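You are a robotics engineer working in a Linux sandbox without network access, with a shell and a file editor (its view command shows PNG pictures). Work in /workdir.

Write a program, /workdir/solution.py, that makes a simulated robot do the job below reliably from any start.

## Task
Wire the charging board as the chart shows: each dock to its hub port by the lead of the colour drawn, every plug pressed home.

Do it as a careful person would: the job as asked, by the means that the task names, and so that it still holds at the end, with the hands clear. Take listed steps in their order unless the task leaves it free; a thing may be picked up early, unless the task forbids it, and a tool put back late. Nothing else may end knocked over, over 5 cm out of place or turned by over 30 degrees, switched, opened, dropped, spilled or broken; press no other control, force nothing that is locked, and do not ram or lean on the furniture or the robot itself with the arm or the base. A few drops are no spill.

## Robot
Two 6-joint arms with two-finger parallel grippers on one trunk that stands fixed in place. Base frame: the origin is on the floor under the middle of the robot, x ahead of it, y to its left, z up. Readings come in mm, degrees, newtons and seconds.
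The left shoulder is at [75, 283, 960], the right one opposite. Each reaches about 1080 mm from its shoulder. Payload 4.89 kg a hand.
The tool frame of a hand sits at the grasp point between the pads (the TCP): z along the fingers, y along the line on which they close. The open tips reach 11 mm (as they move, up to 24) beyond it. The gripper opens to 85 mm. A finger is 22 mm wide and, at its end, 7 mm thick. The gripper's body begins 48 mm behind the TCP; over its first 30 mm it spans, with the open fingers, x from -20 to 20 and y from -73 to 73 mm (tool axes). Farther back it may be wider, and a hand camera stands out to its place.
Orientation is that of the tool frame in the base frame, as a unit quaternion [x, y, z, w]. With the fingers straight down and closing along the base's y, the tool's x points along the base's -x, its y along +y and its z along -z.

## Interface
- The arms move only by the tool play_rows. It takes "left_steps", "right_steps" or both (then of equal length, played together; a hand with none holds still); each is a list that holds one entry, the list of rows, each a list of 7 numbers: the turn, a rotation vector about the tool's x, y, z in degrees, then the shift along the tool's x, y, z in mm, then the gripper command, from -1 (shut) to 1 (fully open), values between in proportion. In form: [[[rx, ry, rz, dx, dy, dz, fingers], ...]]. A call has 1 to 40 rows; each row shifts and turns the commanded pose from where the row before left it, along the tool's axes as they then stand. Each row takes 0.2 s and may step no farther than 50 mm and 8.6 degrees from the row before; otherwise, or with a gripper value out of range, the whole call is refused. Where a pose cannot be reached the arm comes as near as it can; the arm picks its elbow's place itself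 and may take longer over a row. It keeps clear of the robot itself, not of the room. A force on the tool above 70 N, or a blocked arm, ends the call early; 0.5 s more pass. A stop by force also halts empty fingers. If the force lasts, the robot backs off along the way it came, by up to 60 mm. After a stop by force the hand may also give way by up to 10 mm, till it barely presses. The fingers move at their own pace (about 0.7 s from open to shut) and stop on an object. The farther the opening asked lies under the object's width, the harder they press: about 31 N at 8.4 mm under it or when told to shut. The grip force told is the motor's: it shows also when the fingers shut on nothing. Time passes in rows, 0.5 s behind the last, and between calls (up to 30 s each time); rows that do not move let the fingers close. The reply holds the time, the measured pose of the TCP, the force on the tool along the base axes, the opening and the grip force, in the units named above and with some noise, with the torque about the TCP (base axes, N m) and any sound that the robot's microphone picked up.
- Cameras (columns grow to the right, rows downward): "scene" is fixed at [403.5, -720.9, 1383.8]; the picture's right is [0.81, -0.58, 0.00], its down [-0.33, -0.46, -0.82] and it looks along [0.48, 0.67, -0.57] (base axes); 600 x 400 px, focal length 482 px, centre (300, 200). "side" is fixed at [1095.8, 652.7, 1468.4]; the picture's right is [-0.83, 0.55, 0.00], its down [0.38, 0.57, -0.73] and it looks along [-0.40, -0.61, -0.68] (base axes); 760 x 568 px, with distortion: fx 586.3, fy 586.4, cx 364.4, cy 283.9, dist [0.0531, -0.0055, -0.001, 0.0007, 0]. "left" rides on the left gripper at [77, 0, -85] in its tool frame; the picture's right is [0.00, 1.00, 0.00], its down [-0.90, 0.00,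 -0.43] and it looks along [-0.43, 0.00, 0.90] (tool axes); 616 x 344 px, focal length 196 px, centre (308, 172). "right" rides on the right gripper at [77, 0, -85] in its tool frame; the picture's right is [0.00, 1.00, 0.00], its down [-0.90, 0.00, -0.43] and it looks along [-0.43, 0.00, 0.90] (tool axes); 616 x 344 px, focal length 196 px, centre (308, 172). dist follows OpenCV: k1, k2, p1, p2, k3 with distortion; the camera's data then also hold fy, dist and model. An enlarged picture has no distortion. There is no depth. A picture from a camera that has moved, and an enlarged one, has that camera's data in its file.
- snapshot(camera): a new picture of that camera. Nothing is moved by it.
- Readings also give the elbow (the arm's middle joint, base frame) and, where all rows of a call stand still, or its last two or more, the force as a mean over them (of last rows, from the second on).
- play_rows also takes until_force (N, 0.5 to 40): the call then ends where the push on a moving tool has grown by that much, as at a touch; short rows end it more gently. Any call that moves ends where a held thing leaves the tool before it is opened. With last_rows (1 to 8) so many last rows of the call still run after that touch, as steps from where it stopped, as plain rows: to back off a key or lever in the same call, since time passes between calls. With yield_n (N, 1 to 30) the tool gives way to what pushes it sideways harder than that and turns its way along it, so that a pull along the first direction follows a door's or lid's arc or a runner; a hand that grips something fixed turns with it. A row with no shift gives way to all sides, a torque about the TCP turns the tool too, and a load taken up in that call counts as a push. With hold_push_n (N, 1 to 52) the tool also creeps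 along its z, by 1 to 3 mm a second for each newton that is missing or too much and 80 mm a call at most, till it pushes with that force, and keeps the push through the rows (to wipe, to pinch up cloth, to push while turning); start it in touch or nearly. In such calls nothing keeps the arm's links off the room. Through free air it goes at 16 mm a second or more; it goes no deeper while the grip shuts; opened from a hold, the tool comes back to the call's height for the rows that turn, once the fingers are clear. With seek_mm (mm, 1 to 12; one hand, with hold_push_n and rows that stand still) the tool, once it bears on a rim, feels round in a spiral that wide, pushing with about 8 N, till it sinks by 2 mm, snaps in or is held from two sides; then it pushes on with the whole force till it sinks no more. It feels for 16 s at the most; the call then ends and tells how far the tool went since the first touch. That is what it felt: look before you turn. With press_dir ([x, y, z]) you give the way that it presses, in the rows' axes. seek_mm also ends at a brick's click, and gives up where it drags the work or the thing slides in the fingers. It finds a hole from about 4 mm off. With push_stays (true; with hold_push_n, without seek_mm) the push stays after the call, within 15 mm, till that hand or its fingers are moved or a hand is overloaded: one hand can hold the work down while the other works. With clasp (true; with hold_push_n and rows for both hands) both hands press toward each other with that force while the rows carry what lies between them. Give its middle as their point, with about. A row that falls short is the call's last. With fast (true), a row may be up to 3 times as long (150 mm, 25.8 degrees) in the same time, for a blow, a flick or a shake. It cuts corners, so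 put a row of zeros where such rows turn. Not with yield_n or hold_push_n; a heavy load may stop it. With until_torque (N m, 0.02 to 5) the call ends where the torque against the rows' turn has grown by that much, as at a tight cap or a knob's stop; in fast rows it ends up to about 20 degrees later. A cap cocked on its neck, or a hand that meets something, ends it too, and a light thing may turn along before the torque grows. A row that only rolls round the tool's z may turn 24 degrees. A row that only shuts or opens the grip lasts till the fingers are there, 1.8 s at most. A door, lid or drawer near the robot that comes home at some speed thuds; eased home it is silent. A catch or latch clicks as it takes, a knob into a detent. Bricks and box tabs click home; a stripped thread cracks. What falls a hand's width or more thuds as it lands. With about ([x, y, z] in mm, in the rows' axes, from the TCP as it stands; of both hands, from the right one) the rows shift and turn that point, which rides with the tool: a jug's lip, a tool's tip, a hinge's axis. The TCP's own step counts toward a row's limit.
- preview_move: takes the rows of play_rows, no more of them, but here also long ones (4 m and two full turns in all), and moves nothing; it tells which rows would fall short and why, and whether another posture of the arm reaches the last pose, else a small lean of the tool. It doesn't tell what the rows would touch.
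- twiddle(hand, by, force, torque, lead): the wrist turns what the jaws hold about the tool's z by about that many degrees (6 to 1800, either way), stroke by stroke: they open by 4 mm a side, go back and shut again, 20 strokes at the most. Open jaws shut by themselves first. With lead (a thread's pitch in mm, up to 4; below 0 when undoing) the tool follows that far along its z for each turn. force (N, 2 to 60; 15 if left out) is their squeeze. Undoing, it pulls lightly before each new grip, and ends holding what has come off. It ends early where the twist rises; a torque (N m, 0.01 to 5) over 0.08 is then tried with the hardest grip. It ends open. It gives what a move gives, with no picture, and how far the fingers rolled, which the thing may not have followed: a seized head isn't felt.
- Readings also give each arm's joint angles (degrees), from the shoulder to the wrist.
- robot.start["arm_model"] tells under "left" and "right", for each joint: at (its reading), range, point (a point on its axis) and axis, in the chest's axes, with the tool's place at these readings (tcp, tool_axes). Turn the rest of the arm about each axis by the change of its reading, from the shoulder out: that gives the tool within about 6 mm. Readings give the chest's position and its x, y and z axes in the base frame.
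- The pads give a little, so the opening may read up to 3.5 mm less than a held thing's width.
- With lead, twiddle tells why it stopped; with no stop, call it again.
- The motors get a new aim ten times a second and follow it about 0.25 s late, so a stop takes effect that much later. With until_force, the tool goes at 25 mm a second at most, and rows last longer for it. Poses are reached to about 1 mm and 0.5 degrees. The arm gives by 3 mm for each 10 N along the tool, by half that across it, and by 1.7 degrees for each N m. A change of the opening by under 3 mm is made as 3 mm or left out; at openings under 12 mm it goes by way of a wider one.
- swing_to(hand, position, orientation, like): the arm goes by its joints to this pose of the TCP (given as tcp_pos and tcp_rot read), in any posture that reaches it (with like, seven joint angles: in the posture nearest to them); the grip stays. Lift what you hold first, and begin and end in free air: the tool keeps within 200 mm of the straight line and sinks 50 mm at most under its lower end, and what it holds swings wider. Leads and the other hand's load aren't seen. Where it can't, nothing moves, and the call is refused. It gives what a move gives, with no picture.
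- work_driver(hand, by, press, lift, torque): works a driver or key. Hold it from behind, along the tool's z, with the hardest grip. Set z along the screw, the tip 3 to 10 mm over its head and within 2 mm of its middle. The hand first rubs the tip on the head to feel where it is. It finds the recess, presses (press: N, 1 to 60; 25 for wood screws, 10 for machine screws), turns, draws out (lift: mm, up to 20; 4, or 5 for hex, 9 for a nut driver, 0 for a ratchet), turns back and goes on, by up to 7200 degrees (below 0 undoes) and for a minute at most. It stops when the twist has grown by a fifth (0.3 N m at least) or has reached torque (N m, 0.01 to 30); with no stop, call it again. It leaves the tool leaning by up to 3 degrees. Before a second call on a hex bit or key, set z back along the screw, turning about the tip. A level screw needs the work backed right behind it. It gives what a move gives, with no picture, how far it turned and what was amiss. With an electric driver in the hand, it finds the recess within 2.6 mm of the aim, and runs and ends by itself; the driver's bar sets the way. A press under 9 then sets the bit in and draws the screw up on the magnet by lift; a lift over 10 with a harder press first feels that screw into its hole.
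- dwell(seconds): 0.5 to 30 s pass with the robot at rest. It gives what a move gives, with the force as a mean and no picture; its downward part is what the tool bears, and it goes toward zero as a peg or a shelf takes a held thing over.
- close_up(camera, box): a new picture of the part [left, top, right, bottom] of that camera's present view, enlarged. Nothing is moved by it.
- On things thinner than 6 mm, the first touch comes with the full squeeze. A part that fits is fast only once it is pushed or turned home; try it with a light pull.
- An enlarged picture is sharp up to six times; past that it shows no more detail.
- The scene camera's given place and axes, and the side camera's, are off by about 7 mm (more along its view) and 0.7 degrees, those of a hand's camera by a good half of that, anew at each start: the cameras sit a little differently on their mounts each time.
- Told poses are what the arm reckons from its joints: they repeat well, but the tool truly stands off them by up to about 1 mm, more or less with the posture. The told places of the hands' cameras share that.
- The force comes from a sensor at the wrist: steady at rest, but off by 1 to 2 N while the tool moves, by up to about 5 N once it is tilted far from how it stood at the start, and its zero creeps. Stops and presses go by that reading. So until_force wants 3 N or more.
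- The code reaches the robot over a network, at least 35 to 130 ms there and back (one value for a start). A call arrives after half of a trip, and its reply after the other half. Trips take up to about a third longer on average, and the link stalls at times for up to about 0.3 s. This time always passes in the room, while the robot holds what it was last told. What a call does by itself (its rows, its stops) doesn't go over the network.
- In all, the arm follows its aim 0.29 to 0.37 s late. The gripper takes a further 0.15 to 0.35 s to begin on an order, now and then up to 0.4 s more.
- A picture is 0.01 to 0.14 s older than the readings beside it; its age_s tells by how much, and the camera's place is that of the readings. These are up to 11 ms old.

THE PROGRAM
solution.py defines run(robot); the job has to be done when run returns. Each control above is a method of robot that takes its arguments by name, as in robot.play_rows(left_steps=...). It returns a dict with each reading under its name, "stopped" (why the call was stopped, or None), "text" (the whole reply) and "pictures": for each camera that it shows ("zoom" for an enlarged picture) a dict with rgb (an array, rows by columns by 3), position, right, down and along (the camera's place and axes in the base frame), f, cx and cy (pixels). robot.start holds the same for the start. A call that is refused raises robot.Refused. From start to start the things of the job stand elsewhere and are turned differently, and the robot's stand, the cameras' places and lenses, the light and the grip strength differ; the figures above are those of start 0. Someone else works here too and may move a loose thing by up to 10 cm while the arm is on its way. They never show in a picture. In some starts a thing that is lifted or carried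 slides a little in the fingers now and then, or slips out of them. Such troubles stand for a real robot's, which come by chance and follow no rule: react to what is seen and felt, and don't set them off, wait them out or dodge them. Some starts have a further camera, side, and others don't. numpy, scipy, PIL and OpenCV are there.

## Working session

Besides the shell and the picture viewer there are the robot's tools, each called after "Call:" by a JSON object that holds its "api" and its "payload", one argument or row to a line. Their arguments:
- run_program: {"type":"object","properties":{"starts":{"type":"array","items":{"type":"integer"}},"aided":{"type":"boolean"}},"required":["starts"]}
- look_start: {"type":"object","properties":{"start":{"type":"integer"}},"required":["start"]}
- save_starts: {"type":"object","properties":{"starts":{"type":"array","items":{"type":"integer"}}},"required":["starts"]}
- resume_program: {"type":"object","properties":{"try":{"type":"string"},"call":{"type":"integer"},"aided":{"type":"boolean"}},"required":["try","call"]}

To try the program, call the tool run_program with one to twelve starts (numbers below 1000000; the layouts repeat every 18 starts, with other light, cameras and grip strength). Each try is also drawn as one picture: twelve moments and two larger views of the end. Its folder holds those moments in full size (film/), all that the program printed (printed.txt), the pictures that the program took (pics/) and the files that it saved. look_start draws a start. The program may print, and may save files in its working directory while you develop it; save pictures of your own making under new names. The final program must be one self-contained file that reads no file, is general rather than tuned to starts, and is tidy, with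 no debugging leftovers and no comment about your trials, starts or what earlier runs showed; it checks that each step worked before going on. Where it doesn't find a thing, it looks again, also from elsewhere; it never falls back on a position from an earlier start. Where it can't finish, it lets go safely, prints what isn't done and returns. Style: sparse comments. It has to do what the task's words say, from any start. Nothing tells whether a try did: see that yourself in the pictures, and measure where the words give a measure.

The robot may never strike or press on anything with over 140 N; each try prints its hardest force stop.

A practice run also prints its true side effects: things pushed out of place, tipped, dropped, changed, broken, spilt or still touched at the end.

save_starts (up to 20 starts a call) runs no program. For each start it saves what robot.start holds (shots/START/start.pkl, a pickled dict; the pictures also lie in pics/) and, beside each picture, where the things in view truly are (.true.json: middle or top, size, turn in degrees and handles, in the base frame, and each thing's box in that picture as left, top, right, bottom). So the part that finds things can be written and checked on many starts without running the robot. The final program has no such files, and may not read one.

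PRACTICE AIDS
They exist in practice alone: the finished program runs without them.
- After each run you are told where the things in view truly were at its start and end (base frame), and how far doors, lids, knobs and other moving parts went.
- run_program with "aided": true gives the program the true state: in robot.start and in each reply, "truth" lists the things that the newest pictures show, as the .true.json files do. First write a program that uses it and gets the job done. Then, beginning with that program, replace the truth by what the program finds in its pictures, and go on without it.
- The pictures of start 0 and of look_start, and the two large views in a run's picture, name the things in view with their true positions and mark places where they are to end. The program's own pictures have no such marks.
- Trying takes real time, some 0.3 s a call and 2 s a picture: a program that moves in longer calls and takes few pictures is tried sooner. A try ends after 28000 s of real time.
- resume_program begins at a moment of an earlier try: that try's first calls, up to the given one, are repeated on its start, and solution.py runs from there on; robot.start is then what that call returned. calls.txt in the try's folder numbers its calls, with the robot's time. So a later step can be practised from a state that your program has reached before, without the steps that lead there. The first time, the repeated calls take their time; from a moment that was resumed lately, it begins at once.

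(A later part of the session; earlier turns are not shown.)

```bash
cd /workdir && sed -n 1,420p dev/p3_job.py
```

```text
# ---------------------------------------------------------------- the job

PATIENCE = 6  # setbacks with one lead before the others get their turn
SLANT = 35
OFFER = 200  # how high over the hub a hanging plug is offered
DROOP = (65, 307)  # how far behind and below the held plug the other one hangs
# yaw, distance and radius of the looks at a hanging plug
HANGING_VIEWS = ((55, 200, 50), (115, 200, 50), (85, 290, 85), (25, 290, 85), (55, 290, 110), (112, 290, 110))
PROBES = ([(0, 0)], [(0, 0), (1.4, 0), (-1.4, 0)], [(0, 1.3), (0, -1.3), (2.8, 0), (-2.8, 0)])

# how far a plug may be from where it is reckoned (plug frame: three shifts, three turns)
LYING = (2, 2, 0.3, 1, 1, 5)
HANGING = (0.3, 4, 4, 6, 3, 4)
PICKED = (2, 1.2, 0.15, 0.5, 2, 0.7)
LEVELLED = (0.3, 1.2, 3, 0.5, 4, 0.7)
SLID = (1, 1.2, 1.5, 0.5, 5, 0.7)
CARRIED = (2.5, 1.5, 3, 0.5, 14, 1)
STANDING = (4, 0.7, 0.2, 3, 3, 4)

LOOSE, STARTED, HOME = "loose", "started", "home"

Pick = namedtuple("Pick", "cost end slant kind plug offset opening")


class End:
    def __init__(self, kind, socket):
        self.kind, self.socket, self.state = kind, socket, LOOSE
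        self.allowance = 1.5  # how proud a plug that is home may look

    def judge(self, proud):
        self.state = HOME if proud < self.allowance else STARTED if proud < self.kind.metal - 2.5 else LOOSE


class Lead:
    def __init__(self, colour, hub, dock):
        self.colour, self.hub, self.dock = colour, hub, dock
        self.ends = (hub, dock)
        self.spot = None
        self.under = set()
        self.picks = []
        self.searches = self.tries = self.setbacks = 0

    @property
    def done(self):
        return all(end.state == HOME for end in self.ends)

    def end_with(self, kind):
        return self.hub if kind == HUB_PLUG else self.dock

    def opposite(self, end):
        return self.dock if end is self.hub else self.hub


class Hold:
    """A plug in the fingers; `kind.width` is what lies between them, `grip` its pose in the tool frame."""

    def __init__(self, lead, end, kind, grip):
        self.lead, self.end, self.kind, self.grip = lead, end, kind, grip
        self.doubtful = False
        self.offers = 0

    @property
    def tip(self):
        return place(self.grip, (self.kind.length / 2 + self.kind.metal) * X)

    @property
    def slant(self):
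        return np.degrees(np.arctan2(self.grip[0, 0], self.grip[2, 0]))

    @property
    def fit_to_press(self):
        front = place(inv(self.grip), [11, 0, TIP])[0]
        rear = place(self.grip, [5 - self.kind.length / 2, 0, 0])
        return (not self.doubtful and (self.kind == self.end.kind or self.end.kind == ROUND_PLUG)
                and 20 < self.slant < (53 if self.end.kind == HUB_PLUG else 44)
                and front < self.kind.length / 2 - 0.5 and rear[2] < TIP + 1 and abs(rear[0]) < 12)


def grasp(kind, slant, lying=False):
    """The tool's pose in the plug frame, with the fingers just behind the front of the body."""
    sin, cos = np.sin(np.radians(slant)), np.cos(np.radians(slant))
    height = 11 * abs(cos) - kind.thick / 2 if lying else 3 - 11 * cos
    edge = np.array([kind.length / 2 - (2.7 if lying else 4) - 11 * sin, 0, height])
    return frame([sin, 0, cos], -Y, edge - TIP * np.array([cos, 0, -sin]))


def rolls(kind, plug):
    """The four ways to call a plug's sides width and thickness."""
    edgewise = kind._replace(width=kind.thick, thick=kind.width)
    return [(sides, plug @ turn(X, roll)) for sides, roll in ((kind, 0), (kind, 180), (edgewise, 90), (edgewise, 270))]


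def straightened(plug, share):
    """The pose turned part of the way toward hanging straight down."""
    return frame((1 - share) * plug[:3, 0] - share * Z, plug[:3, 1], plug[:3, 3])


def unrolled(plug):
    return frame(plug[:3, 0], np.cross(Z, plug[:3, 0]), plug[:3, 3])


def seat(arm, end):
    """The pose of a plug that is home, as the arm reckons it."""
    return arm.board @ shift(end.socket + end.kind.length / 2 * Z) @ frame(-Z, -Y)


class Job(Cell):
    def __init__(self, robot):
        super().__init__(robot)
        self.dock_kinds = {}
        self.leads = []

    # ------------------------------------------------------------ board and chart

    def find_board(self):
        for arm in self.arms:
            board = find_hub(View(self.robot.start["pictures"][arm.name]), self.board[:3, 3])
            if board is not None:
                return board
        for x, y, arm in itertools.product((620, 740, 500), (0, 150), self.arms):
            self.bring(arm, shift([x, -y * arm.side, 1060]) @ leaning(0, 0))
            board = find_hub(self.look(arm, np.array([x, 0, 785]), 400), np.array([x, -y * arm.side, 785]))
            if board is not None:
                return board
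        raise Setback("the board is not in sight")

    def calibrate(self, arm):
        """Find the board as this arm reckons it, and how its camera really sits."""
        board, views, sightings, error = self.board, [], [], np.inf
        for yaw, lean in ((0, 35), (0, -5), (-80 * arm.side, -40), (60 * arm.side, 25)):
            middle = place(board, [45, -25 * arm.side, 0])
            for tool in self.viewpoints(arm, middle, [(yaw, lean), (yaw / 2, lean)], 240)[:1]:
                self.bring(arm, tool)
                views.append(self.look(arm, middle, 135))
                if not sightings:
                    rough = find_hub(views[-1], board[:3, 3], 80)
                    if rough is None:
                        continue
                    board, arm.gains = rough, arm.gains * white_balance(views[-1], rough)
                for reach in (12, 4):
                    seen = [(view, sight_sockets(view, board, reach)) for view in views]
                    if sum(len(found) for _, found in seen) >= 4:
                        sightings = seen
                        board, arm.fix, error = adjust(sightings, board)
        if error > 0.3 or sum(len(found) >= 3 for _, found in sightings) < 2:
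            raise Setback("the sockets don't show clearly")
        arm.board = self.board = board
        self.blocks = BLOCKS
        for _, found in sightings:
            for index, kind, _ in found:
                self.dock_kinds.setdefault(index - len(PORTS), []).append(kind)

    def study_chart(self, arm):
        for x, y, z, lean in ((0, 0, 215, 65), (60, 40, 200, 60), (-60, -40, 240, 60)):
            self.bring(arm, self.board @ shift([x, y, z]) @ leaning(0, lean))
            chart = read_chart(self.look(arm, place(self.board, [380, 0, 90]), 220), arm.board)
            if chart:
                for colour, (port, dock) in chart.items():
                    kind = max((FLAT_PLUG, ROUND_PLUG), key=self.dock_kinds.get(dock, []).count)
                    self.leads.append(Lead(colour, End(HUB_PLUG, PORTS[port]), End(kind, DOCKS[dock])))
                    print(f"chart: {colour} from dock {dock + 1} to port {port + 1}")
                return

    def prepare(self):
        self.board = self.find_board()
        for arm in self.arms * 3:
            try:
                if arm.board is None:
                    self.calibrate(arm)
                if not self.leads:
                    self.study_chart(arm)
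            except Setback as setback:
                print(setback)
        if any(arm.board is None for arm in self.arms):
            raise Setback("the board can't be measured")
        if not self.leads:
            raise Setback("the chart can't be read")

    # ------------------------------------------------------------ finding leads

    def spots(self, view, colour):
        """Where plugs of the colour seem to lie on the table, judged from one picture."""
        level = self.board[2, 3] + TABLE + 4
        pixels = np.moveaxis(np.indices(view.size[::-1])[::-1], 0, -1)
        scale = view.f / ((view.on_level(pixels, level) - view.eye) @ view.pose[:3, 2])
        points = [view.on_level(blob.pixel, level) for blob in thick_blobs(view, colour, scale)]
        local = [place(inv(self.board), point) for point in points]
        return [point for point, (x, y, _) in zip(points, local)
                if -200 < x < (300 if abs(y) < 230 else 420) and abs(y) < 620]

    def nearer(self, point):
        return self.arms[int(point[1] > 0.5 * self.board[1, 3])]

    def overhead(self, point, distance):
        arm = self.nearer(point)
        stances = [(-90 * arm.side, -20), (-60 * arm.side, -10), (-30 * arm.side, 0), (0, 0), (0, 20)]
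        tools = self.viewpoints(arm, point, stances, distance)
        if not tools:
            raise Setback("can't look at that place")
        self.bring(arm, tools[0])
        return arm

    def survey(self):
        """Note where the leads lie beside the board, and which lies under which."""
        for side in (1, -1):
            point = place(self.board, [70, 290 * side, TABLE])
            arm = self.overhead(point, 330)
            view = self.look(arm, point, 190)
            for lead in self.leads:
                spots = [spot for spot in self.spots(view, lead.colour) if self.nearer(spot) is arm]
                if spots:
                    lead.spot = spots[0]
                    lead.under = lying_over(view, lead.colour, view.scale(point))

    def search(self, lead):
        """Look for the lead where it was last seen, then everywhere."""
        places = [place(self.board, [x, y, TABLE])
                  for x, y in itertools.product((-40, 170), (-280, 280, 0, -450, 450))]
        if lead.spot is not None:
            places = [lead.spot] + sorted(places, key=lambda point: norm(point - lead.spot))
        for point in places:
            try:
                arm = self.overhead(point, 260)
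            except Setback:
                continue
            spots = sorted(self.spots(self.look(arm, point, 150), lead.colour), key=lambda spot: norm(spot - point))
            if spots:
                first = spots[lead.searches % len(spots)]
                lead.searches += 1
                lead.spot = np.mean([spot for spot in spots if norm(spot - first) < 70], axis=0)
                return self.overhead(lead.spot, 240) if norm(lead.spot - point) > 70 else arm
        lead.spot = None
        raise Setback(f"the {lead.colour} lead is not in sight")

    # ------------------------------------------------------------ taking plugs

    def lying_grasps(self, arm, lead, seen, top):
        """The ways to take a lying plug; those that were tried before cost more."""
        kind, plug = max(rolls(seen.kind, seen.pose), key=lambda option: option[1][2, 2])
        end, level, flat = lead.end_with(seen.kind), unrolled(plug), abs(plug[2, 1]) < 0.26
        plug = level if flat else plug
        breadth = np.ptp(place(inv(level) @ plug, plug_parts(kind)[0])[:, 1])
        too_far = not all(hand.reaches(shift(25 * Z) @ seat(hand, its) @ grasp(its.kind, SLANT))
                          for hand, its in ((arm, end), (self.other(arm), lead.opposite(end))))
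        base = (3 * (end is lead.dock) + 50 * too_far + 40 * max(0.75 - seen.score, 0)
                + 12 * sum(tried is end for tried, _ in lead.picks))
        for slant, skew, extra in itertools.product((35, 42, 50, 62, 76, 90, 110), (0, -8, 8), (12, 6)):
            offset = turn(Z, skew) @ grasp(kind, slant, lying=True)
            opening = breadth + extra + abs(skew) / 4
            gaps = [self.gap({arm: shift(up * Z) @ level @ offset}, opening) for up in (3, 30, 110)]
            if min(gaps) > 0.7:
                points = place(level @ offset, finger_points(opening))
                low = points[points[:, 2] < max(plug[2, 3], points[:, 2].min()) + 3]
                crowded = sample(top.clutter, top.project(low)[None]).mean()
                if crowded > 0.18:
                    continue
                good = Hold(lead, end, kind, inv(offset)).fit_to_press and (flat or seen.kind == ROUND_PLUG)
                cost = (base + abs(slant - SLANT) / 10 + abs(skew) / 4 + (12 - extra) / 4 + 10 * (not good)
                        + 60 * crowded + 3 * max(2.5 - gaps[0], 0) + 6 * lead.picks.count((end, slant)))
                yield Pick(cost, end, slant, kind, plug, offset, opening)

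    def plan_pick(self, arm, lead):
        top = self.look(arm, lead.spot, 60)
        stances = [(-35 * arm.side, 25), (0, 25), (35 * arm.side, 22), (-90 * arm.side, -58), (0, 42)]
        for tool in self.viewpoints(arm, lead.spot, stances, 210):
            if parallax((tool @ arm.camera)[:3, 3], top.eye, lead.spot) > 26:
                self.bring(arm, tool)
                views = [top, self.look(arm, lead.spot, 55)]
                plugs = find_plugs(views, lead.colour, [end.kind for end in lead.ends], lead.spot, 90)
                picks = [pick for seen in plugs for pick in self.lying_grasps(arm, lead, seen, top)]
                if picks:
                    return min(picks, key=lambda pick: pick.cost)

    def pick_up(self, lead):
        arm = self.search(lead)
        lead.tries += 1
        pick = self.plan_pick(arm, lead) if lead.tries % 3 else None
        if pick is None:
            return self.pinch_cord(lead)
        lead.picks.append((pick.end, pick.slant))
        arm.spread = pick.opening
        self.bring(arm, shift(25 * Z) @ unrolled(pick.plug) @ pick.offset)
        plug = self.confirm(arm, lead, pick.kind, pick.plug, LYING)
        goal = unrolled(plug) @ pick.offset
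        touched = self.push(arm, 16.5, 4, self.lower(arm, goal, TIP * Z, [14]))
        above = (arm.tool - goal)[2, 3]
        if above > 2.5:
            touched = self.push(arm, above + 2.5, 5)
            above = (arm.tool - goal)[2, 3]
        if above > pick.kind.thick / 2:
            self.glide(arm, shift(30 * Z) @ arm.aim)
            raise Setback("the fingers have met something")
        if touched and abs(above) < 2.5:
            plug = shift(above * Z) @ plug
        self.close_on(arm, lead, pick.end, pick.kind, plug, PICKED)
        self.peel(arm)

    def plan_pinch(self, arm, lead):
        """A tool pose around a free stretch of the cord, on the table if possible."""
        view = self.look(arm, lead.spot, 130)
        for level in (TABLE, BLOCKS[1, 3], 0):
            centre = np.append(lead.spot[:2], self.board[2, 3] + level + CORD.thick / 2)
            stretches = free_stretches(view, lead.colour, centre)
            for stretch in sorted(stretches, key=lambda stretch: abs(norm(stretch[:3, 3] - centre) - 70)):
                for yaw in (0, 180):
                    tool = stretch @ shift((TIP - CORD.thick / 2) * Z) @ leaning(yaw, 0)
                    if abs(angles(tool)[0]) < 110 and 1 < self.gap({arm: shift(3 * Z) @ tool}, 20) < 6:
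                        return stretch, tool
        raise Setback(f"no way to take the {lead.colour} lead")

    def pinch_cord(self, lead):
        """Take a lead by its cord, to lay it out anew."""
        arm = self.overhead(lead.spot, 260)
        stretch, goal = self.plan_pinch(arm, lead)
        arm.spread = 20
        self.bring(arm, shift(30 * Z) @ goal)
        self.push(arm, 17, 4, self.lower(arm, goal, TIP * Z, [14]))
        self.grip(arm, 0)
        if not 1.5 < arm.opening < 7:
            self.grip(arm, 24)
            self.glide(arm, shift(40 * Z) @ arm.aim)
            raise Setback(f"the fingers have missed the {lead.colour} cord")
        arm.hold = Hold(lead, lead.hub, CORD, inv(arm.tool) @ stretch)
        self.lay_down(arm)

    def peel(self, arm):
        """Lift the plug back over its own cord, which then slips out of any lead lying across it."""
        other, plug = self.other(arm), inv(self.board) @ arm.tool @ arm.hold.grip
        x, y, side = plug[0, 3], plug[1, 3], np.sign(plug[1, 3])
        for back, farthest in itertools.product((130, 60, 0), (200, 100, 0)):
            far = place(plug, -back * X)
            way = self.board[:3, :2] @ [np.clip(far[0], -60, farthest) - x,
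                                        side * max(side * far[1], min(abs(y), 240)) - y]
            goals = [shift(along * way + up * Z) @ arm.aim for along, up in ((0, 40), (0.45, 110), (1, 200))]
            if all(self.gap({arm: goal, other: other.aim}) > 3 for goal in goals):
                return self.glide(arm, *goals, step=30)

    def confirm(self, arm, lead, kind, plug, play):
        """A last look, from just before the grasp."""
        view = self.look(arm, plug[:3, 3], 32)
        plug, score = refit([view], lead.colour, kind, plug, play)
        if score < 0.45 or facing([view], lead.colour, kind, plug) < -0.3:
            raise Setback(f"the {lead.colour} plug is not where it was")
        return plug

    def close_on(self, arm, lead, end, kind, plug, play):
        opening = arm.spread
        self.grip(arm, 0)
        measured = arm.opening
        grips = [(sides, inv(arm.tool) @ rolled) for sides, rolled in rolls(kind, plug)
                 if abs(measured - sides.width) < 2.2]
        if not grips:
            self.grip(arm, max(opening, measured + 6))
            self.glide(arm, arm.aim @ shift(-40 * Z))
            raise Setback(f"the fingers have closed to {measured} mm, not on the {lead.colour} plug")
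        kind, grip = min(grips, key=lambda option: option[1][1, 1])
        arm.hold = Hold(lead, end, kind, frame(grip[:3, 0] * [1, 0, 1], -Y, grip[:3, 3] * [1, 0, 1]))
        self.check_grip(arm, play)

    def check_grip(self, arm, play, views=None):
        """Measure how the plug sits in the fingers; False if the pictures don't show it."""
        hold = arm.hold
        plug = arm.tool @ hold.grip
        views = views or [self.look(arm, plug[:3, 3], 28)]
        plug, score = refit(views, hold.lead.colour, hold.kind, plug, play, arm.tool)
        hold.doubtful = score < 0.35
        if not hold.doubtful:
            hold.grip = inv(arm.tool) @ plug
        return not hold.doubtful

    @property
    def handover(self):
        """Where a hanging plug is offered: over the hub, in easy reach of both arms."""
        return np.array([min(self.board[0, 3] + 20, 700), 0, self.board[2, 3] + OFFER])

    def hang_pose(self, arm):
        rise = np.radians(arm.hold.slant - SLANT)
        at = self.handover + [0, DROOP[0] * np.cos(rise) * arm.side, DROOP[1] + 30 * np.sin(rise)]
        return shift(at) @ leaning(-90 * arm.side, SLANT - 90) @ shift(-arm.hold.grip[:3, 3])

    def sight_hanging(self, holder):
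        """Hold the lead up and look at its loose plug from one side after another."""
        hold, taker, views = holder.hold, self.other(holder), []
        lead, kind = hold.lead, hold.lead.opposite(hold.end).kind
        for yaw, distance, radius in HANGING_VIEWS:
            stances = [((yaw - 12 * (hold.offers - 1)) * taker.side, lean) for lean in (54, 44, 34)]
            for tool in self.viewpoints(taker, self.handover, stances, distance)[:1]:
                if views:
                    self.travel({taker: tool}, {taker: LOW})
                else:
                    self.travel_both((holder, self.hang_pose(holder)), (taker, tool), {holder: HIGH})
                    self.wait(8)
                view = self.look(taker, self.handover, radius)
                plugs = [seen for earlier in views if parallax(earlier.eye, view.eye, self.handover) > 26
                         for seen in find_plugs([earlier, view], lead.colour, [kind], self.handover, 130)]
                if plugs:
                    return max(plugs, key=lambda seen: seen.score)
                views.append(view)
        raise Setback(f"the loose {lead.colour} plug is not in sight")

    def take_hanging(self, holder):
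        lead, taker = holder.hold.lead, self.other(holder)
        end = lead.opposite(holder.hold.end)
        lead.spot = self.handover - (OFFER - TABLE) * Z
        taker.spread = end.kind.width + 26
        holder.hold.offers += 1
        seen = self.sight_hanging(holder)
        options, most = [], min(25 / max(np.degrees(np.arccos(-seen.pose[2, 0])), 1), 1)
        for (kind, plug), upright in itertools.product(rolls(seen.kind, seen.pose), (0, most / 2, most)):
            goal = straightened(plug, upright) @ grasp(kind, SLANT)
            if (kind == end.kind or end.kind == ROUND_PLUG) and self.gap({holder: holder.aim, taker: goal}) > 10:
                options.append((abs(angles(goal)[0] - 65 * taker.side) + 60 * upright, kind, plug, upright))
        if not options:
            raise Setback(f"the loose {lead.colour} plug hangs the wrong way round")
        _, kind, plug, upright = min(options, key=lambda option: option[0])
        offset = grasp(kind, SLANT)
        self.travel({taker: straightened(plug, upright) @ shift([-20, 0, 25]) @ offset}, {taker: LOW})
        plug = self.confirm(taker, lead, kind, plug, HANGING)
```

```bash
cd /workdir && sed -n 420,700p dev/p3_job.py
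```

```text
        plug = self.confirm(taker, lead, kind, plug, HANGING)
        self.glide(taker, straightened(plug, upright) @ offset, step=12)
        self.close_on(taker, lead, end, kind, plug, LEVELLED)

    def take_standing(self, arm, lead, end):
        """Grip a plug that stands in its socket."""
        arm.spread = end.kind.width + 13
        offset = grasp(end.kind, SLANT)
        self.approach(arm, end, seat(arm, end) @ offset @ shift(-35 * Z))
        proud = self.proudness(self.look(arm, seat(arm, end)[:3, 3], 32), arm, lead, end) or 0
        if proud > end.kind.metal:
            end.state = LOOSE
            raise Setback(f"the {lead.colour} plug is not in its socket")
        plug = shift(max(proud, 0) * Z) @ seat(arm, end)
        self.glide(arm, plug @ offset, step=12)
        self.close_on(arm, lead, end, end.kind, plug, SLID)

    def let_go(self, arm):
        width, arm.hold = arm.hold.kind.width, None
        self.grip(arm, width + 13)
        self.glide(arm, arm.aim @ shift(-90 * Z), step=30)

    def let_hang(self, arm):
        """Give up a grip so that the plug hangs from the other hand."""
        def station(hand, outward, up, yaw, lean, roll):
            return (shift(self.handover + [0, -outward * hand.side, up])
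                    @ leaning(yaw * hand.side, lean, roll * hand.side) @ shift(-hand.hold.grip[:3, 3]))

        keeper = self.other(arm)
        if arm.aim[2, 3] > keeper.aim[2, 3] + 100:
            # the hands pass side by side, or the cord would catch on the rising one
            for hand in (arm, keeper):
                self.travel({hand: station(hand, 100, 170, -15, -10, 25)})
        lean = np.clip(arm.hold.slant, SLANT, 60)
        lowest = station(arm, 0, 25 + abs(arm.hold.slant - lean) / 3, 60, lean, 0)
        self.travel({keeper: self.hang_pose(keeper), arm: lowest})
        self.let_go(arm)

    def lay_down(self, arm):
        """Lay the lead out where there is room beside the board, the hanging plug first."""
        lead = arm.hold.lead
        if all(end.state == LOOSE for end in lead.ends):
            taken = [place(inv(self.board), other.spot) for other in self.leads
                     if other is not lead and not other.done and other.spot is not None]
            lanes = sorted((60, 0, 120, -60, 170), key=lambda x: -min(
                [90] + [abs(x - spot[0]) for spot in taken if spot[1] * arm.side < 0]))
            for x, yaw in itertools.product(lanes, (90, 65)):
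                hand = leaning(-yaw * arm.side, SLANT - 90) @ shift(-arm.hold.grip[:3, 3])
                way = [shift(place(self.board, [x, -out * arm.side, TABLE + up])) @ hand
                       for out, up in ((380, 380), (380, 320), (340, 150), (290, 60))]
                if all(self.gap({arm: tool}) > 10 for tool in way):
                    break
            self.bring(arm, way[0], HIGH)
            self.glide(arm, *way[1:], step=25)
            self.push(arm, self.gap({arm: arm.aim}) - 3, 4)
            lead.spot, lead.searches = place(self.board, [x, -430 * arm.side, TABLE]), 0
        self.let_go(arm)

    # ------------------------------------------------------------ plugging

    def approach(self, arm, end, goal):
        """Go to a socket, with the other hand near enough for the cord and watching from the side."""
        other, point = self.other(arm), place(self.board, end.socket + 20 * Z)
        yaws = (68, 58, 80) if end.kind == HUB_PLUG else (80, 70, 55)
        if not other.hold:
            other.spread = 15
        for tool in self.viewpoints(other, point, [(yaw * other.side, lean) for yaw in yaws for lean in (50, 40)], 325):
            if self.gap({arm: goal, other: tool}) > min(self.gap({arm: goal}), 15) - 1:
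                return self.travel_both((arm, goal), (other, tool))
        raise Setback("no room for both hands")

    def sight_in(self, arm):
        """Measure the held plug against the socket below it, with the cameras of both hands."""
        end, other = arm.hold.end, self.other(arm)
        own = self.look(arm, place(arm.board, end.socket + 28 * Z), 34)
        anchor(own, arm.board, end, 3)
        side = self.look(other, place(other.board, end.socket + 20 * Z), 34)
        side.pose = arm.board @ inv(other.board) @ side.pose
        anchor(side, arm.board, end, 6)
        if not self.check_grip(arm, CARRIED, [own, side]):
            self.check_grip(arm, SLID, [own])

    def plug_in(self, arm):
        hold = arm.hold
        end, home = hold.end, seat(arm, hold.end)
        hover = shift((end.kind.metal + 14) * Z) @ home
        self.approach(arm, end, hover @ inv(hold.grip))
        for probes in PROBES:
            self.glide(arm, hover @ inv(hold.grip), step=15)
            self.sight_in(arm)
            if not hold.fit_to_press:
                break
            for probe in probes:
                touch = shift([*probe, end.kind.metal]) @ home @ inv(hold.grip)
                self.push(arm, 22, 11, 0.7 * self.lower(arm, touch, hold.tip, [9, 4]))
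                entered = place(inv(arm.board) @ arm.tool, hold.tip)[2] < -1.8
                if (entered or probe == (0, 0)) and self.press_home(arm):
                    return self.let_go(arm)
        hold.doubtful = True
        self.glide(arm, shift(30 * Z) @ arm.aim)
        raise Setback(f"the {hold.lead.colour} plug needs a new grip")

    def press_home(self, arm):
        """Press the held plug on; True if it then stands in its socket."""
        hold, start = arm.hold, arm.tool[2, 3]
        for force in (22, 28, 34):
            before = arm.tool[2, 3]
            self.push(arm, 24, force)
            if "snap" in self.heard:
                hold.end.state = HOME
                return True
            if before - arm.tool[2, 3] < 0.8:
                break
        if start - arm.tool[2, 3] > 1.5 or hold.end.state == STARTED:
            proud = self.proudness(self.look(arm, seat(arm, hold.end)[:3, 3], 30), arm, hold.lead, hold.end)
            if proud is not None:
                hold.end.judge(proud)
        return hold.end.state != LOOSE

    @staticmethod
    def proudness(view, arm, lead, end):
        """How far the plug stands out of its socket: endless if that is empty, None if neither shows."""
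        home, front = seat(arm, end), end.kind.length / 2
        plug, score = refit([view], lead.colour, end.kind, home, STANDING, arm.tool if arm.hold else None, front)
        if score > 0.35 and coverage(view, lead.colour, end.kind, plug) > 0.7:
            return front - place(inv(home) @ plug, front * X)[0]
        return np.inf if find_socket(view, arm.board, end.socket, end.kind, 3)[1] > 0.85 else None

    def free_arm(self, end):
        arm = self.nearer(place(self.board, end.socket))
        return self.other(arm) if arm.hold else arm

    def press_again(self, lead, end):
        arm = self.free_arm(end)
        self.take_standing(arm, lead, end)
        if self.press_home(arm):
            self.let_go(arm)
        if end.state != HOME:
            raise Setback(f"the {lead.colour} plug is not home")
        end.allowance = 2.8

    def unplug(self, lead, end):
        """Take a plug out again, so that the other end of its lead can be taken hanging."""
        arm = self.free_arm(end)
        self.take_standing(arm, lead, end)
        end.state = LOOSE
        lead.setbacks += 1
        self.glide(arm, shift(18 * Z) @ arm.aim, step=5)
        self.check_grip(arm, (4, *SLID[1:]))

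    def step(self, lead):
        holders = [arm for arm in self.arms if arm.hold]
        poor = [arm for arm in holders if not arm.hold.fit_to_press]
        started = [end for end in lead.ends if end.state == STARTED]
        home = [end for end in lead.ends if end.state == HOME]
        if len(holders) == 2 and poor:
            self.let_hang(poor[0])
        elif len(holders) == 2:
            self.plug_in(next(arm for arm in holders if arm.hold.end is lead.dock))
        elif started:
            self.press_again(lead, started[0])
        elif home and holders and not poor:
            self.plug_in(holders[0])
        elif home:
            self.unplug(lead, home[0])
        elif holders and holders[0].hold.offers < 3:
            self.take_hanging(holders[0])
        elif holders:
            self.lay_down(holders[0])
        else:
            self.pick_up(lead)

    def wire(self, lead):
        limit = lead.setbacks + PATIENCE
        for _ in range(25):
            if lead.done or lead.setbacks >= limit:
                break
            try:
                self.step(lead)
            except (Setback, np.linalg.LinAlgError, cv2.error) as setback:
                print(setback)
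                lead.setbacks += 1
        self.empty_hands()

    def empty_hands(self):
        for arm in sorted(self.arms, key=lambda arm: arm.aim[2, 3]):
            try:
                if arm.hold and self.other(arm).hold:
                    self.let_hang(arm)
                elif arm.hold:
                    self.lay_down(arm)
            except Setback:
                lower_first = arm.hold and not self.other(arm).hold
                arm.hold = None
                if lower_first:
                    self.push(arm, max((arm.aim - self.board)[2, 3] - TABLE - 30, 1), 4)
                self.grip(arm, 40)

    def inspect(self):
        """Look at every plug that should be home, from elsewhere if it doesn't show."""
        unsure = [(lead, end) for lead in self.leads for end in lead.ends if end.state != LOOSE]
        for stance in ((0, 35), (30, 30), (-30, 30), (0, 15)):
            waiting = sorted(unsure, key=lambda pair: (-pair[1].socket[1] // 90, pair[1].socket[0]))
            while waiting:
                first = waiting[0][1].socket
                group = [(lead, end) for lead, end in waiting
                         if end.socket[0] == first[0] and norm(end.socket - first) < 100]
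                waiting = [pair for pair in waiting if pair not in group]
                point = place(self.board, np.mean([end.socket for _, end in group], axis=0) + 15 * Z)
                arm = self.nearer(point)
                arm.spread = 15
                for tool in self.viewpoints(arm, point, [stance], 330):
                    self.bring(arm, tool)
                    view = self.look(arm, point, 50)
                    for lead, end in group:
                        proud = self.proudness(view, arm, lead, end)
                        if proud is not None:
                            end.judge(proud)
                            unsure.remove((lead, end))
        for _, end in unsure:
            end.state = STARTED

    def wire_all(self):
        """Leads that lie on top go first, then those whose cords will stand lowest."""
        for _ in range(14):
            waiting = {lead.colour: lead for lead in self.leads if not lead.done}
            if not waiting:
                return
            self.wire(min(waiting.values(), key=lambda lead: (
                lead.setbacks // PATIENCE,
                any(lead.colour not in waiting[colour].under for colour in lead.under & waiting.keys()),
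                -norm(lead.hub.socket - lead.dock.socket))))
            if self.popped or all(lead.done for lead in self.leads):
                self.popped = False
                self.inspect()

    def finish(self):
        self.empty_hands()
        try:
            self.travel({arm: self.resting(arm) for arm in self.arms})
        except Setback as setback:
            print(setback)
        for lead in self.leads:
            if not lead.done:
                print(f"not done: the {lead.colour} lead (hub plug {lead.hub.state}, dock plug {lead.dock.state})")
        if not self.leads:
            print("not done: no lead is wired")
        elif all(lead.done for lead in self.leads):
            print("all leads are home")


def run(robot):
    job = Job(robot)
    try:
        job.prepare()
        job.survey()
        job.wire_all()
    except Exception as trouble:
        print("giving up:", trouble)
    job.finish()
```

```bash
cd /workdir && cat dev/p9_debug.py && cat dev/h.py dev/ed.py dev/resume.py dev/log.py dev/sum.sh dev/t32.py dev/x_seek.py
```

```text
# ======================= development wrapper
import pickle, time, traceback, functools
np.set_printoptions(precision=2, suppress=True, linewidth=170)
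class Spy:
    def __init__(s, robot):
        s.r = robot; s.start = robot.start; s.Refused = robot.Refused; s.n = 0; s.t = robot.start['time']; s.truth = {}; s.pics = 0; s.last = robot.start
    def __getattr__(s, name):
        def call(**kw):
            reply = getattr(s.r, name)(**kw)
            s.n += 1; s.t = reply.get('time', s.t)
            if name in ('play_rows', 'dwell'): s.last = reply
            if reply.get('truth') and name in ('snapshot', 'close_up'):
                s.truth = reply['truth']
            for pic in reply.get('pictures', {}).values():
                s.pics += 1
                LOG['pics'].append((s.n, {k: v for k, v in pic.items() if k != 'rgb'}, cv2.imencode('.png', pic['rgb'])[1]))
            for line_ in reply['text'].split('\n'):
                if 'heard' in line_ or 'reach' in line_: say('   ~', line_[:200])
            if reply.get('stopped') and 'as much as was asked' not in reply['stopped']: say('   STOP', reply['stopped'][:200])
            return reply
        return call
LOG = {'pics': [], 'fits': [], 'states': {}}
SPY = None
def say(*a):
    print(f'[{SPY.n} {SPY.t:.0f}s]' if SPY else '', *a)
def six(T):
    return np.concatenate([T[:3, 3], Rotation.from_matrix(T[:3, :3]).as_euler('xyz', degrees=True)])
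def wrap(obj, name, after=None, before=None):
    g = globals() if obj is None else None
    f = g[name] if g else getattr(obj, name)
    def w(*a, **k):
        if before: before(*a, **k)
        r = f(*a, **k)
        if after: after(r, *a, **k)
        return r
    if g: g[name] = w
    else: setattr(obj, name, w)
def truths(colour):
    return [(t['size'][0], t['centre'], t.get('yaw'), t.get('tilt')) for t in (SPY.truth or []) if t['name'] == colour + ' plug']
def mid(kind, plug):
    return place(plug, [(kind.metal - RELIEF) / 2, 0, 0])
def ginfo(h):
    return f'grip {h.grip[:3,3]} slant {h.slant:.1f} front {place(inv(h.grip), [11, 0, TIP])[0]:.1f} fit {h.fit_to_press}'
for n_ in ('pick_up', 'take_hanging', 'plug_in', 'let_hang', 'unplug', 'press_again', 'lay_down', 'pinch_cord'):
    if hasattr(Job, n_):
        wrap(Job, n_, before=lambda s, x, *a, n_=n_, **k: say('==', n_, getattr(x, 'name', ''), getattr(x, 'colour', '') or (x.hold.lead.colour if getattr(x, 'hold', None) else '')))
wrap(Job, 'calibrate', after=lambda r, s, arm: say('calib', arm.name, six(arm.board), six(arm.fix), arm.gains))
wrap(None, 'find_plugs', after=lambda r, views, colour, *a: say('find_plugs', [(p.kind.width, mid(p.kind, p.pose), round(np.degrees(np.arctan2(p.pose[1, 1], p.pose[0, 1]))), p.pose[2, :2], round(float(p.score), 2), round(float(facing(views, colour, p.kind, p.pose)), 2)) for p in r], truths(colour)))
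_fit = refit
def refit(views, colour, kind, guess, play, tool=None, pivot=0):
    r = _fit(views, colour, kind, guess, play, tool, pivot)
    say('  fit', len(views), colour, kind.width, 'moved', six(inv(guess) @ r[0]), 'score %.2f cov %.2f' % (r[1], coverage(views[0], colour, kind, r[0])), *([mid(kind, r[0]), 'tilt %.1f' % np.degrees(np.arccos(-r[0][2, 0])), truths(colour)] if len(views) > 1 else []))
    LOG['fits'].append(dict(n=SPY.n, views=[(v.n, v.pose) for v in views], gains=[v.gains for v in views], colour=colour, kind=tuple(kind), guess=guess, play=play, pivot=pivot, reaches=WIDE, tool=tool, out=r))
    return r
_pr = Job.proudness
def _proud(view, arm, lead, end):
    r = _pr(view, arm, lead, end); say('  proud', lead.colour, end.socket, r and round(float(r), 2)); return r
Job.proudness = staticmethod(_proud)
wrap(Job, 'check_grip', after=lambda r, s, arm, *a: say('  ', arm.name, 'open', arm.opening, SPY.last[arm.name + '_gripper_force'], ginfo(arm.hold)))
def _pushed(r, s, arm, by, force, nudge=0):
    e = (arm.tool - arm.aim)[:3, 3]
    extra = ''
    if arm.hold:
        h = arm.hold
        extra = f'tip {place(inv(arm.board) @ arm.tool @ h.grip, (h.kind.length / 2 + h.kind.metal) * X) - h.end.socket}'
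    say('  push', force, r, 'nudge', nudge, 'tool', arm.tool[:3, 3], 'err', e, 'F', SPY.last[arm.name + '_wrist_force'], extra)
wrap(Cell, 'push', after=_pushed)
_fs = find_socket
def find_socket(view, board, at, kind, reach, grain=0.25):
    r = _fs(view, board, at, kind, reach, grain)
    if grain != 0.25: say('  socket', at, 'off', r[0] - at, 'score %.2f' % r[1])
    return r
wrap(Job, 'survey', after=lambda r, s: say('survey', [(l.colour, l.spot, l.under) for l in s.leads]))
wrap(Job, 'inspect', before=lambda s: say('== inspect'), after=lambda r, s: say('inspected', [(l.colour, l.hub.state, l.dock.state) for l in s.leads]))
_vinit = View.__init__
def _view(s, *a):
    _vinit(s, *a); s.n = SPY.n; s.gains = a[2] if len(a) > 2 else 1
View.__init__ = _view
def dump_state(job):
    def end(e): return (tuple(e.kind), e.socket, e.state)
    return dict(board=job.board, leads=[(l.colour, end(l.hub), end(l.dock), {k: v for k, v in vars(l).items() if k not in ('colour', 'hub', 'dock', 'ends', 'picks')}) for l in job.leads],
                arms=[({k: v for k, v in vars(a).items() if k != 'hold'}, a.hold and (a.hold.lead.colour, a.hold.end is a.hold.lead.dock, tuple(a.hold.kind), a.hold.grip, a.hold.doubtful)) for a in job.arms])
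def load_state(robot, st):
    job = Job.__new__(Job); job.robot = robot; job.board = st['board']; job.blocks = BLOCKS; job.heard = ''; job.popped = False; job.leads = []; job.arms = []
    def end(t):
        e = End(Kind(*t[0]), t[1]); e.state = t[2]; return e
    for c, h, d, rest in st['leads']:
        l = Lead(c, end(h), end(d)); vars(l).update(rest); job.leads.append(l)
    for d, h in st['arms']:
        a = Arm.__new__(Arm); vars(a).update(d); a.hold = None
        if h:
            l = next(l for l in job.leads if l.colour == h[0]); a.hold = Hold(l, l.ends[h[1]], Kind(*h[2]), h[3]); a.hold.doubtful = h[4]
        job.arms.append(a)
    return job
for n_ in ('step', 'inspect'):
    wrap(Job, n_, before=lambda s, *a: LOG['states'].__setitem__(SPY.n, pickle.dumps(dump_state(s))))
def traced(name):
    f = getattr(Job, name)
    def w(*a, **k):
        try: return f(*a, **k)
        except Setback: raise
        except Exception:
            traceback.print_exc(file=__import__('sys').stdout); raise
    setattr(Job, name, w)
for n_ in ('prepare', 'survey', 'step', 'inspect', 'empty_hands'): traced(n_)
wrap(Job, 'plan_pinch', after=lambda r, s, arm, lead: say('  pinch', r[0][:3, 3], 'tool', r[1][:3, 3], angles(r[1])))
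wrap(Job, 'plan_pick', after=lambda r, s, arm, lead: r and say('  pick', 'hub' if r.end is lead.hub else 'dock', 'cost %.1f slant %d open %.1f' % (r.cost, r.slant, r.opening), 'width', r.kind.width, 'roll %.2f' % r.plug[2, 1], 'tool', angles(unrolled(r.plug) @ r.offset)))
_init = Setback.__init__
def _setback(s, *a):
    say('!! setback', *a); _init(s, *a)
    LOG['n'] = LOG.get('n', 0) + 1
    if LOG['n'] == MAXSET + 1: raise RuntimeError('too many setbacks')
MAXSET = 14
Setback.__init__ = _setback
def final_pics(spy):
    spy.close_up(camera='scene', box=[150, 110, 450, 310])
_run = run
def run(robot):
    global SPY
    SPY = Spy(robot)
    t0 = time.process_time()
    import sys, re
    real, sys.stdout = sys.stdout, open('log.txt', 'w', buffering=1)
    try:
        _run(SPY)
    except Exception:
        traceback.print_exc(file=__import__('sys').stdout)
    try: final_pics(SPY)
    except Exception: traceback.print_exc(file=__import__('sys').stdout)
    say('END pics', SPY.pics, 'cpu %.0f' % (time.process_time() - t0))
    pickle.dump(LOG, open('log.pkl', 'wb'))
    sys.stdout.close(); sys.stdout = real
    for l in open('log.txt'):
        if re.search(r'setback|heard: [^s]|STOP|Error|not done|all leads|giving up|END|== (let_hang|unplug|press_again|lay_down|pinch_cord)|reach', l): print(l.rstrip()[:130])
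import sys,pickle,time
sys.path.insert(0,'/workdir/dev')
from pics import load,folder
exec(open('/workdir/dev/p1_base.py').read()+open('/workdir/dev/p2_cell.py').read()+open('/workdir/dev/p3_job.py').read())
np.set_printoptions(precision=2,suppress=True,linewidth=150)
def six(T): return np.concatenate([T[:3, 3], Rotation.from_matrix(T[:3, :3]).as_euler('xyz', degrees=True)])
def draw(v,plug,kind,r=30,out=400):
    c=v.project(plug[:3,3]); k=out/(2*r*v.scale(plug[:3,3]))
    M=np.array([[k,0,out/2-k*c[0]],[0,k,out/2-k*c[1]]])
    im=cv2.warpAffine((v.rgb*255).astype(np.uint8),M,(out,out),flags=cv2.INTER_CUBIC)
    pts,_=outline(v,plug,kind)
    for p in v.project(pts): cv2.circle(im,tuple(int(x) for x in np.round(M@[*p,1])),1,(255,255,0),-1)
    return im[:,:,::-1]
def fixes(run):
    import glob,re
    t=open(folder(run)+'/log.txt').read(); F={};B={}
    for m in re.finditer(r'calib (\w+) \[(.*?)\] \[(.*?)\]',t):
        for D,g in((B,2),(F,3)):
            x=np.array(m.group(g).split(),float); D[m.group(1)]=pose(Rotation.from_euler('xyz',x[3:],degrees=True).as_matrix(),x[:3])
    return F,B
def logged(run):
    import glob
    L=pickle.load(open(folder(run)+'/log.pkl','rb')); P=load(run)
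    for f in L['fits']:
        vs=[]
        for (n,T),g in zip(f['views'],f.get('gains',[1,1])):
            v=View(P[n],np.eye(4),g); v.pose=T; v.n=n; vs.append(v)
        f['views']=vs; f['kind']=Kind(*f['kind'])
    return L['fits']
def draw2(v,plug,kind,tool=None,r=26,out=260,text=''):
    c=v.project(plug[:3,3]); k=out/(2*r*v.scale(plug[:3,3]))
    M=np.array([[k,0,out/2-k*c[0]],[0,k,out/2-k*c[1]]])
    im=cv2.warpAffine((v.rgb**0.7*255).astype(np.uint8),M,(out,out),flags=cv2.INTER_CUBIC)
    pts,_=outline(v,plug,kind)
    keep=clear_of_fingers(pts,v.eye,tool,kind.width) if tool is not None and len(pts) else np.ones(len(pts),bool)
    for p,g in zip(v.project(pts),keep): cv2.circle(im,tuple(int(x) for x in np.round(M@[*p,1])),1 if g else 0,(255,255,0) if g else (0,255,255),-1)
    cv2.putText(im,text,(2,12),0,0.42,(255,255,255),1)
    return im[:,:,::-1]
def sheet(ims,cols,name='/workdir/v/m.png'):
    ims=list(ims)
    while len(ims)%cols: ims.append(ims[0]*0)
    cv2.imwrite(name,np.vstack([np.hstack(ims[i:i+cols]) for i in range(0,len(ims),cols)]))
class F:
    def __init__(s,p): s.p='/workdir/dev/'+p; s.s=open(s.p).read()
    def sub(s,a,b):
        assert s.s.count(a)==1,(s.s.count(a),a)
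        s.s=s.s.replace(a,b); s.save(); return s
    def between(s,a,b,new):
        i=s.s.index(a); j=s.s.index(b,i); s.s=s.s[:i]+new+s.s[j:]; s.save(); return s
    def save(s): open(s.p,'w').write(s.s)
p1,p2,p3,p9=F('p1_base.py'),F('p2_cell.py'),F('p3_job.py'),F('p9_debug.py')
"""python dev/resume.py RUN CALL [extra.py] : build solution.py that goes on from the saved state"""
import sys,pickle,glob,base64,subprocess
from pics import folder
run,call=sys.argv[1],int(sys.argv[2])
L=pickle.load(open(folder(run)+'/log.pkl','rb'))
code=f'''
import base64
STATE = pickle.loads(base64.b64decode({base64.b64encode(L["states"][call])!r}))
def _run(robot):
    robot.n = {call}
    job = load_state(robot, STATE)
    try:
        for arm in job.arms:
            if arm.hold: job.wire(arm.hold.lead)
        job.wire_all()
    except (Setback, robot.Refused) as trouble:
        print(trouble)
    job.finish()
'''
open('/workdir/dev/_resume.py','w').write(code)
subprocess.run(['/workdir/dev/build.sh','dev/_resume.py',*sys.argv[3:]])
import sys,re
from pics import folder
lo,hi=int(sys.argv[2]),int(sys.argv[3]); w=int(sys.argv[4]) if len(sys.argv)>4 else 190
for l in open(folder(sys.argv[1])+'/log.txt'):
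    m=re.match(r'\[(\d+) ',l)
    if m and lo<=int(m.group(1))<=hi: print(re.sub(r' +',' ',l.rstrip().replace('array','').replace('.0,',',').replace('.0]',']'))[:w])
#!/bin/sh
# brief of runs
for r in "$@"; do for d in /workdir/runs/$(printf %03d $r)_*; do echo "#### $d"; grep -a "setback\|heard: [^s]\|STOP\|Traceback\|Error\|not done\|all leads\|END\|== \(let_hang\|unplug\|press_again\|lay_down\|pinch_cord\)\|reach" $d/log.txt | cut -c1-170; echo "pushes: 11:$(grep -ac 'push 11' $d/log.txt) 22:$(grep -ac 'push 22' $d/log.txt) 28:$(grep -ac 'push 28' $d/log.txt) 34:$(grep -ac 'push 34' $d/log.txt)"; done; done
exec(open('/workdir/dev/h.py').read())
class R: pass
B=pickle.load(open('/workdir/dev/boards.pkl','rb'))
class Dry(Job):
    def play(s,paths,**o):
        for a,p in paths.items(): a.aim=a.tool=p[-1]
        return False
CH={'red':(1,0,FLAT_PLUG),'green':(0,1,ROUND_PLUG),'blue':(4,2,FLAT_PLUG),'orange':(2,3,ROUND_PLUG),'purple':(3,4,FLAT_PLUG)}
from multiprocessing import Pool
def one(i):
    r=R(); r.start=pickle.load(open(f'shots/{i}/start.pkl','rb'))
    J=Dry(r); J.blocks=BLOCKS; J.board=B[i]; out=[]
    for col,(p,d,k) in CH.items():
      for holder in J.arms:
        for first in (0,1):
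          for slant,tyaw in ((35,20),(35,65),(35,110),(76,65)):
            lead=Lead(col,End(HUB_PLUG,PORTS[p]),End(k,DOCKS[d])); taker=J.other(holder)
            for a in J.arms: a.hold=None; a.board=J.board; a.spread=0
            e=lead.ends[first]; o=lead.opposite(e)
            holder.hold=Hold(lead,e,e.kind,inv(grasp(e.kind,slant,True)))
            holder.aim=holder.tool=J.hang_pose(holder)
            plug=shift(J.handover)@turn(Z,tyaw*taker.side)@frame(-Z,-Y)
            taker.aim=taker.tool=plug@grasp(o.kind,35); taker.hold=Hold(lead,o,o.kind,inv(grasp(o.kind,35)))
            stage='start'
            try:
                if J.gap({a:a.aim for a in J.arms})<10: out.append((col,holder.name,first,slant,tyaw,'gap'))
                if slant>50:
                    stage='swap'; J.let_hang(holder); continue
                da=next(a for a in J.arms if a.hold.end is lead.dock); ha=J.other(da)
                stage='dock'; J.approach(da,lead.dock,shift(22*Z)@seat(da,lead.dock)@inv(da.hold.grip))
                save=[(a,a.aim,a.hold) for a in J.arms]
                if tyaw==65:
                    for g in J.arms:
                        stage='hang '+g.name; J.let_hang(g)
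                        for a,t,h in save: a.aim=a.tool=t; a.hold=h; a.spread=0
                da.aim=da.tool=seat(da,lead.dock)@inv(da.hold.grip); lead.dock.state=HOME; J.let_go(da)
                stage='hub'; J.approach(ha,lead.hub,shift(22*Z)@seat(ha,lead.hub)@inv(ha.hold.grip))
            except Setback as ex: out.append((col,holder.name,first,slant,tyaw,stage,str(ex)[:8]))
    return i,out
with Pool(2) as P:
    for i,out in P.map(one,[0,2,6,11]): print(i,B[i][:2,3],len(out),out[:8])
def seek_test(job, arm, offsets):
    hold = arm.hold
    end, home = hold.end, seat(arm, hold.end)
    hover = shift((end.kind.metal + 14) * Z) @ home
    job.approach(arm, end, hover @ inv(hold.grip))
    for probe, width, force in offsets:
        job.glide(arm, hover @ inv(hold.grip), step=15)
        job.sight_in(arm)
        touch = shift([*probe, end.kind.metal]) @ home @ inv(hold.grip)
        job.push(arm, 22, 5, 0.7 * job.lower(arm, touch, hold.tip, [9, 4]))
        t0 = SPY.t
        job.play({arm: [arm.aim] * 2}, hold_push_n=force, seek_mm=width, press_dir=[float(v) for v in -arm.aim[2, :3]])
        say('SEEK', probe, width, 'took', SPY.t - t0, 'tip', place(inv(arm.board) @ arm.tool, hold.tip) - end.socket)
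        say(' | '.join(l for l in job.heard.splitlines() if not any(k in l for k in ('joint', 'elbow', 'chest', 'right_' if arm.name == 'left' else 'left_'))))
        arm.aim = arm.tool
        if force > 17: break
        job.glide(arm, shift(18 * Z) @ arm.aim, step=5)
    job.let_go(arm)

def _run(robot):
    robot.n = 44
    job = load_state(robot, STATE)
    dock = next(a for a in job.arms if a.hold.end is a.hold.lead.dock)
    hub = job.other(dock)
    seek_test(job, dock, [((2.5, 0), 4, 10), ((-2.5, 0), 4, 10), ((0, 2.5), 4, 10), ((1.6, -1.6), 4, 22)])
    seek_test(job, hub, [((2.5, 0), 4, 10), ((-2.5, 0), 4, 10), ((0, -2.5), 4, 10), ((-1.6, 1.6), 4, 22)])
```

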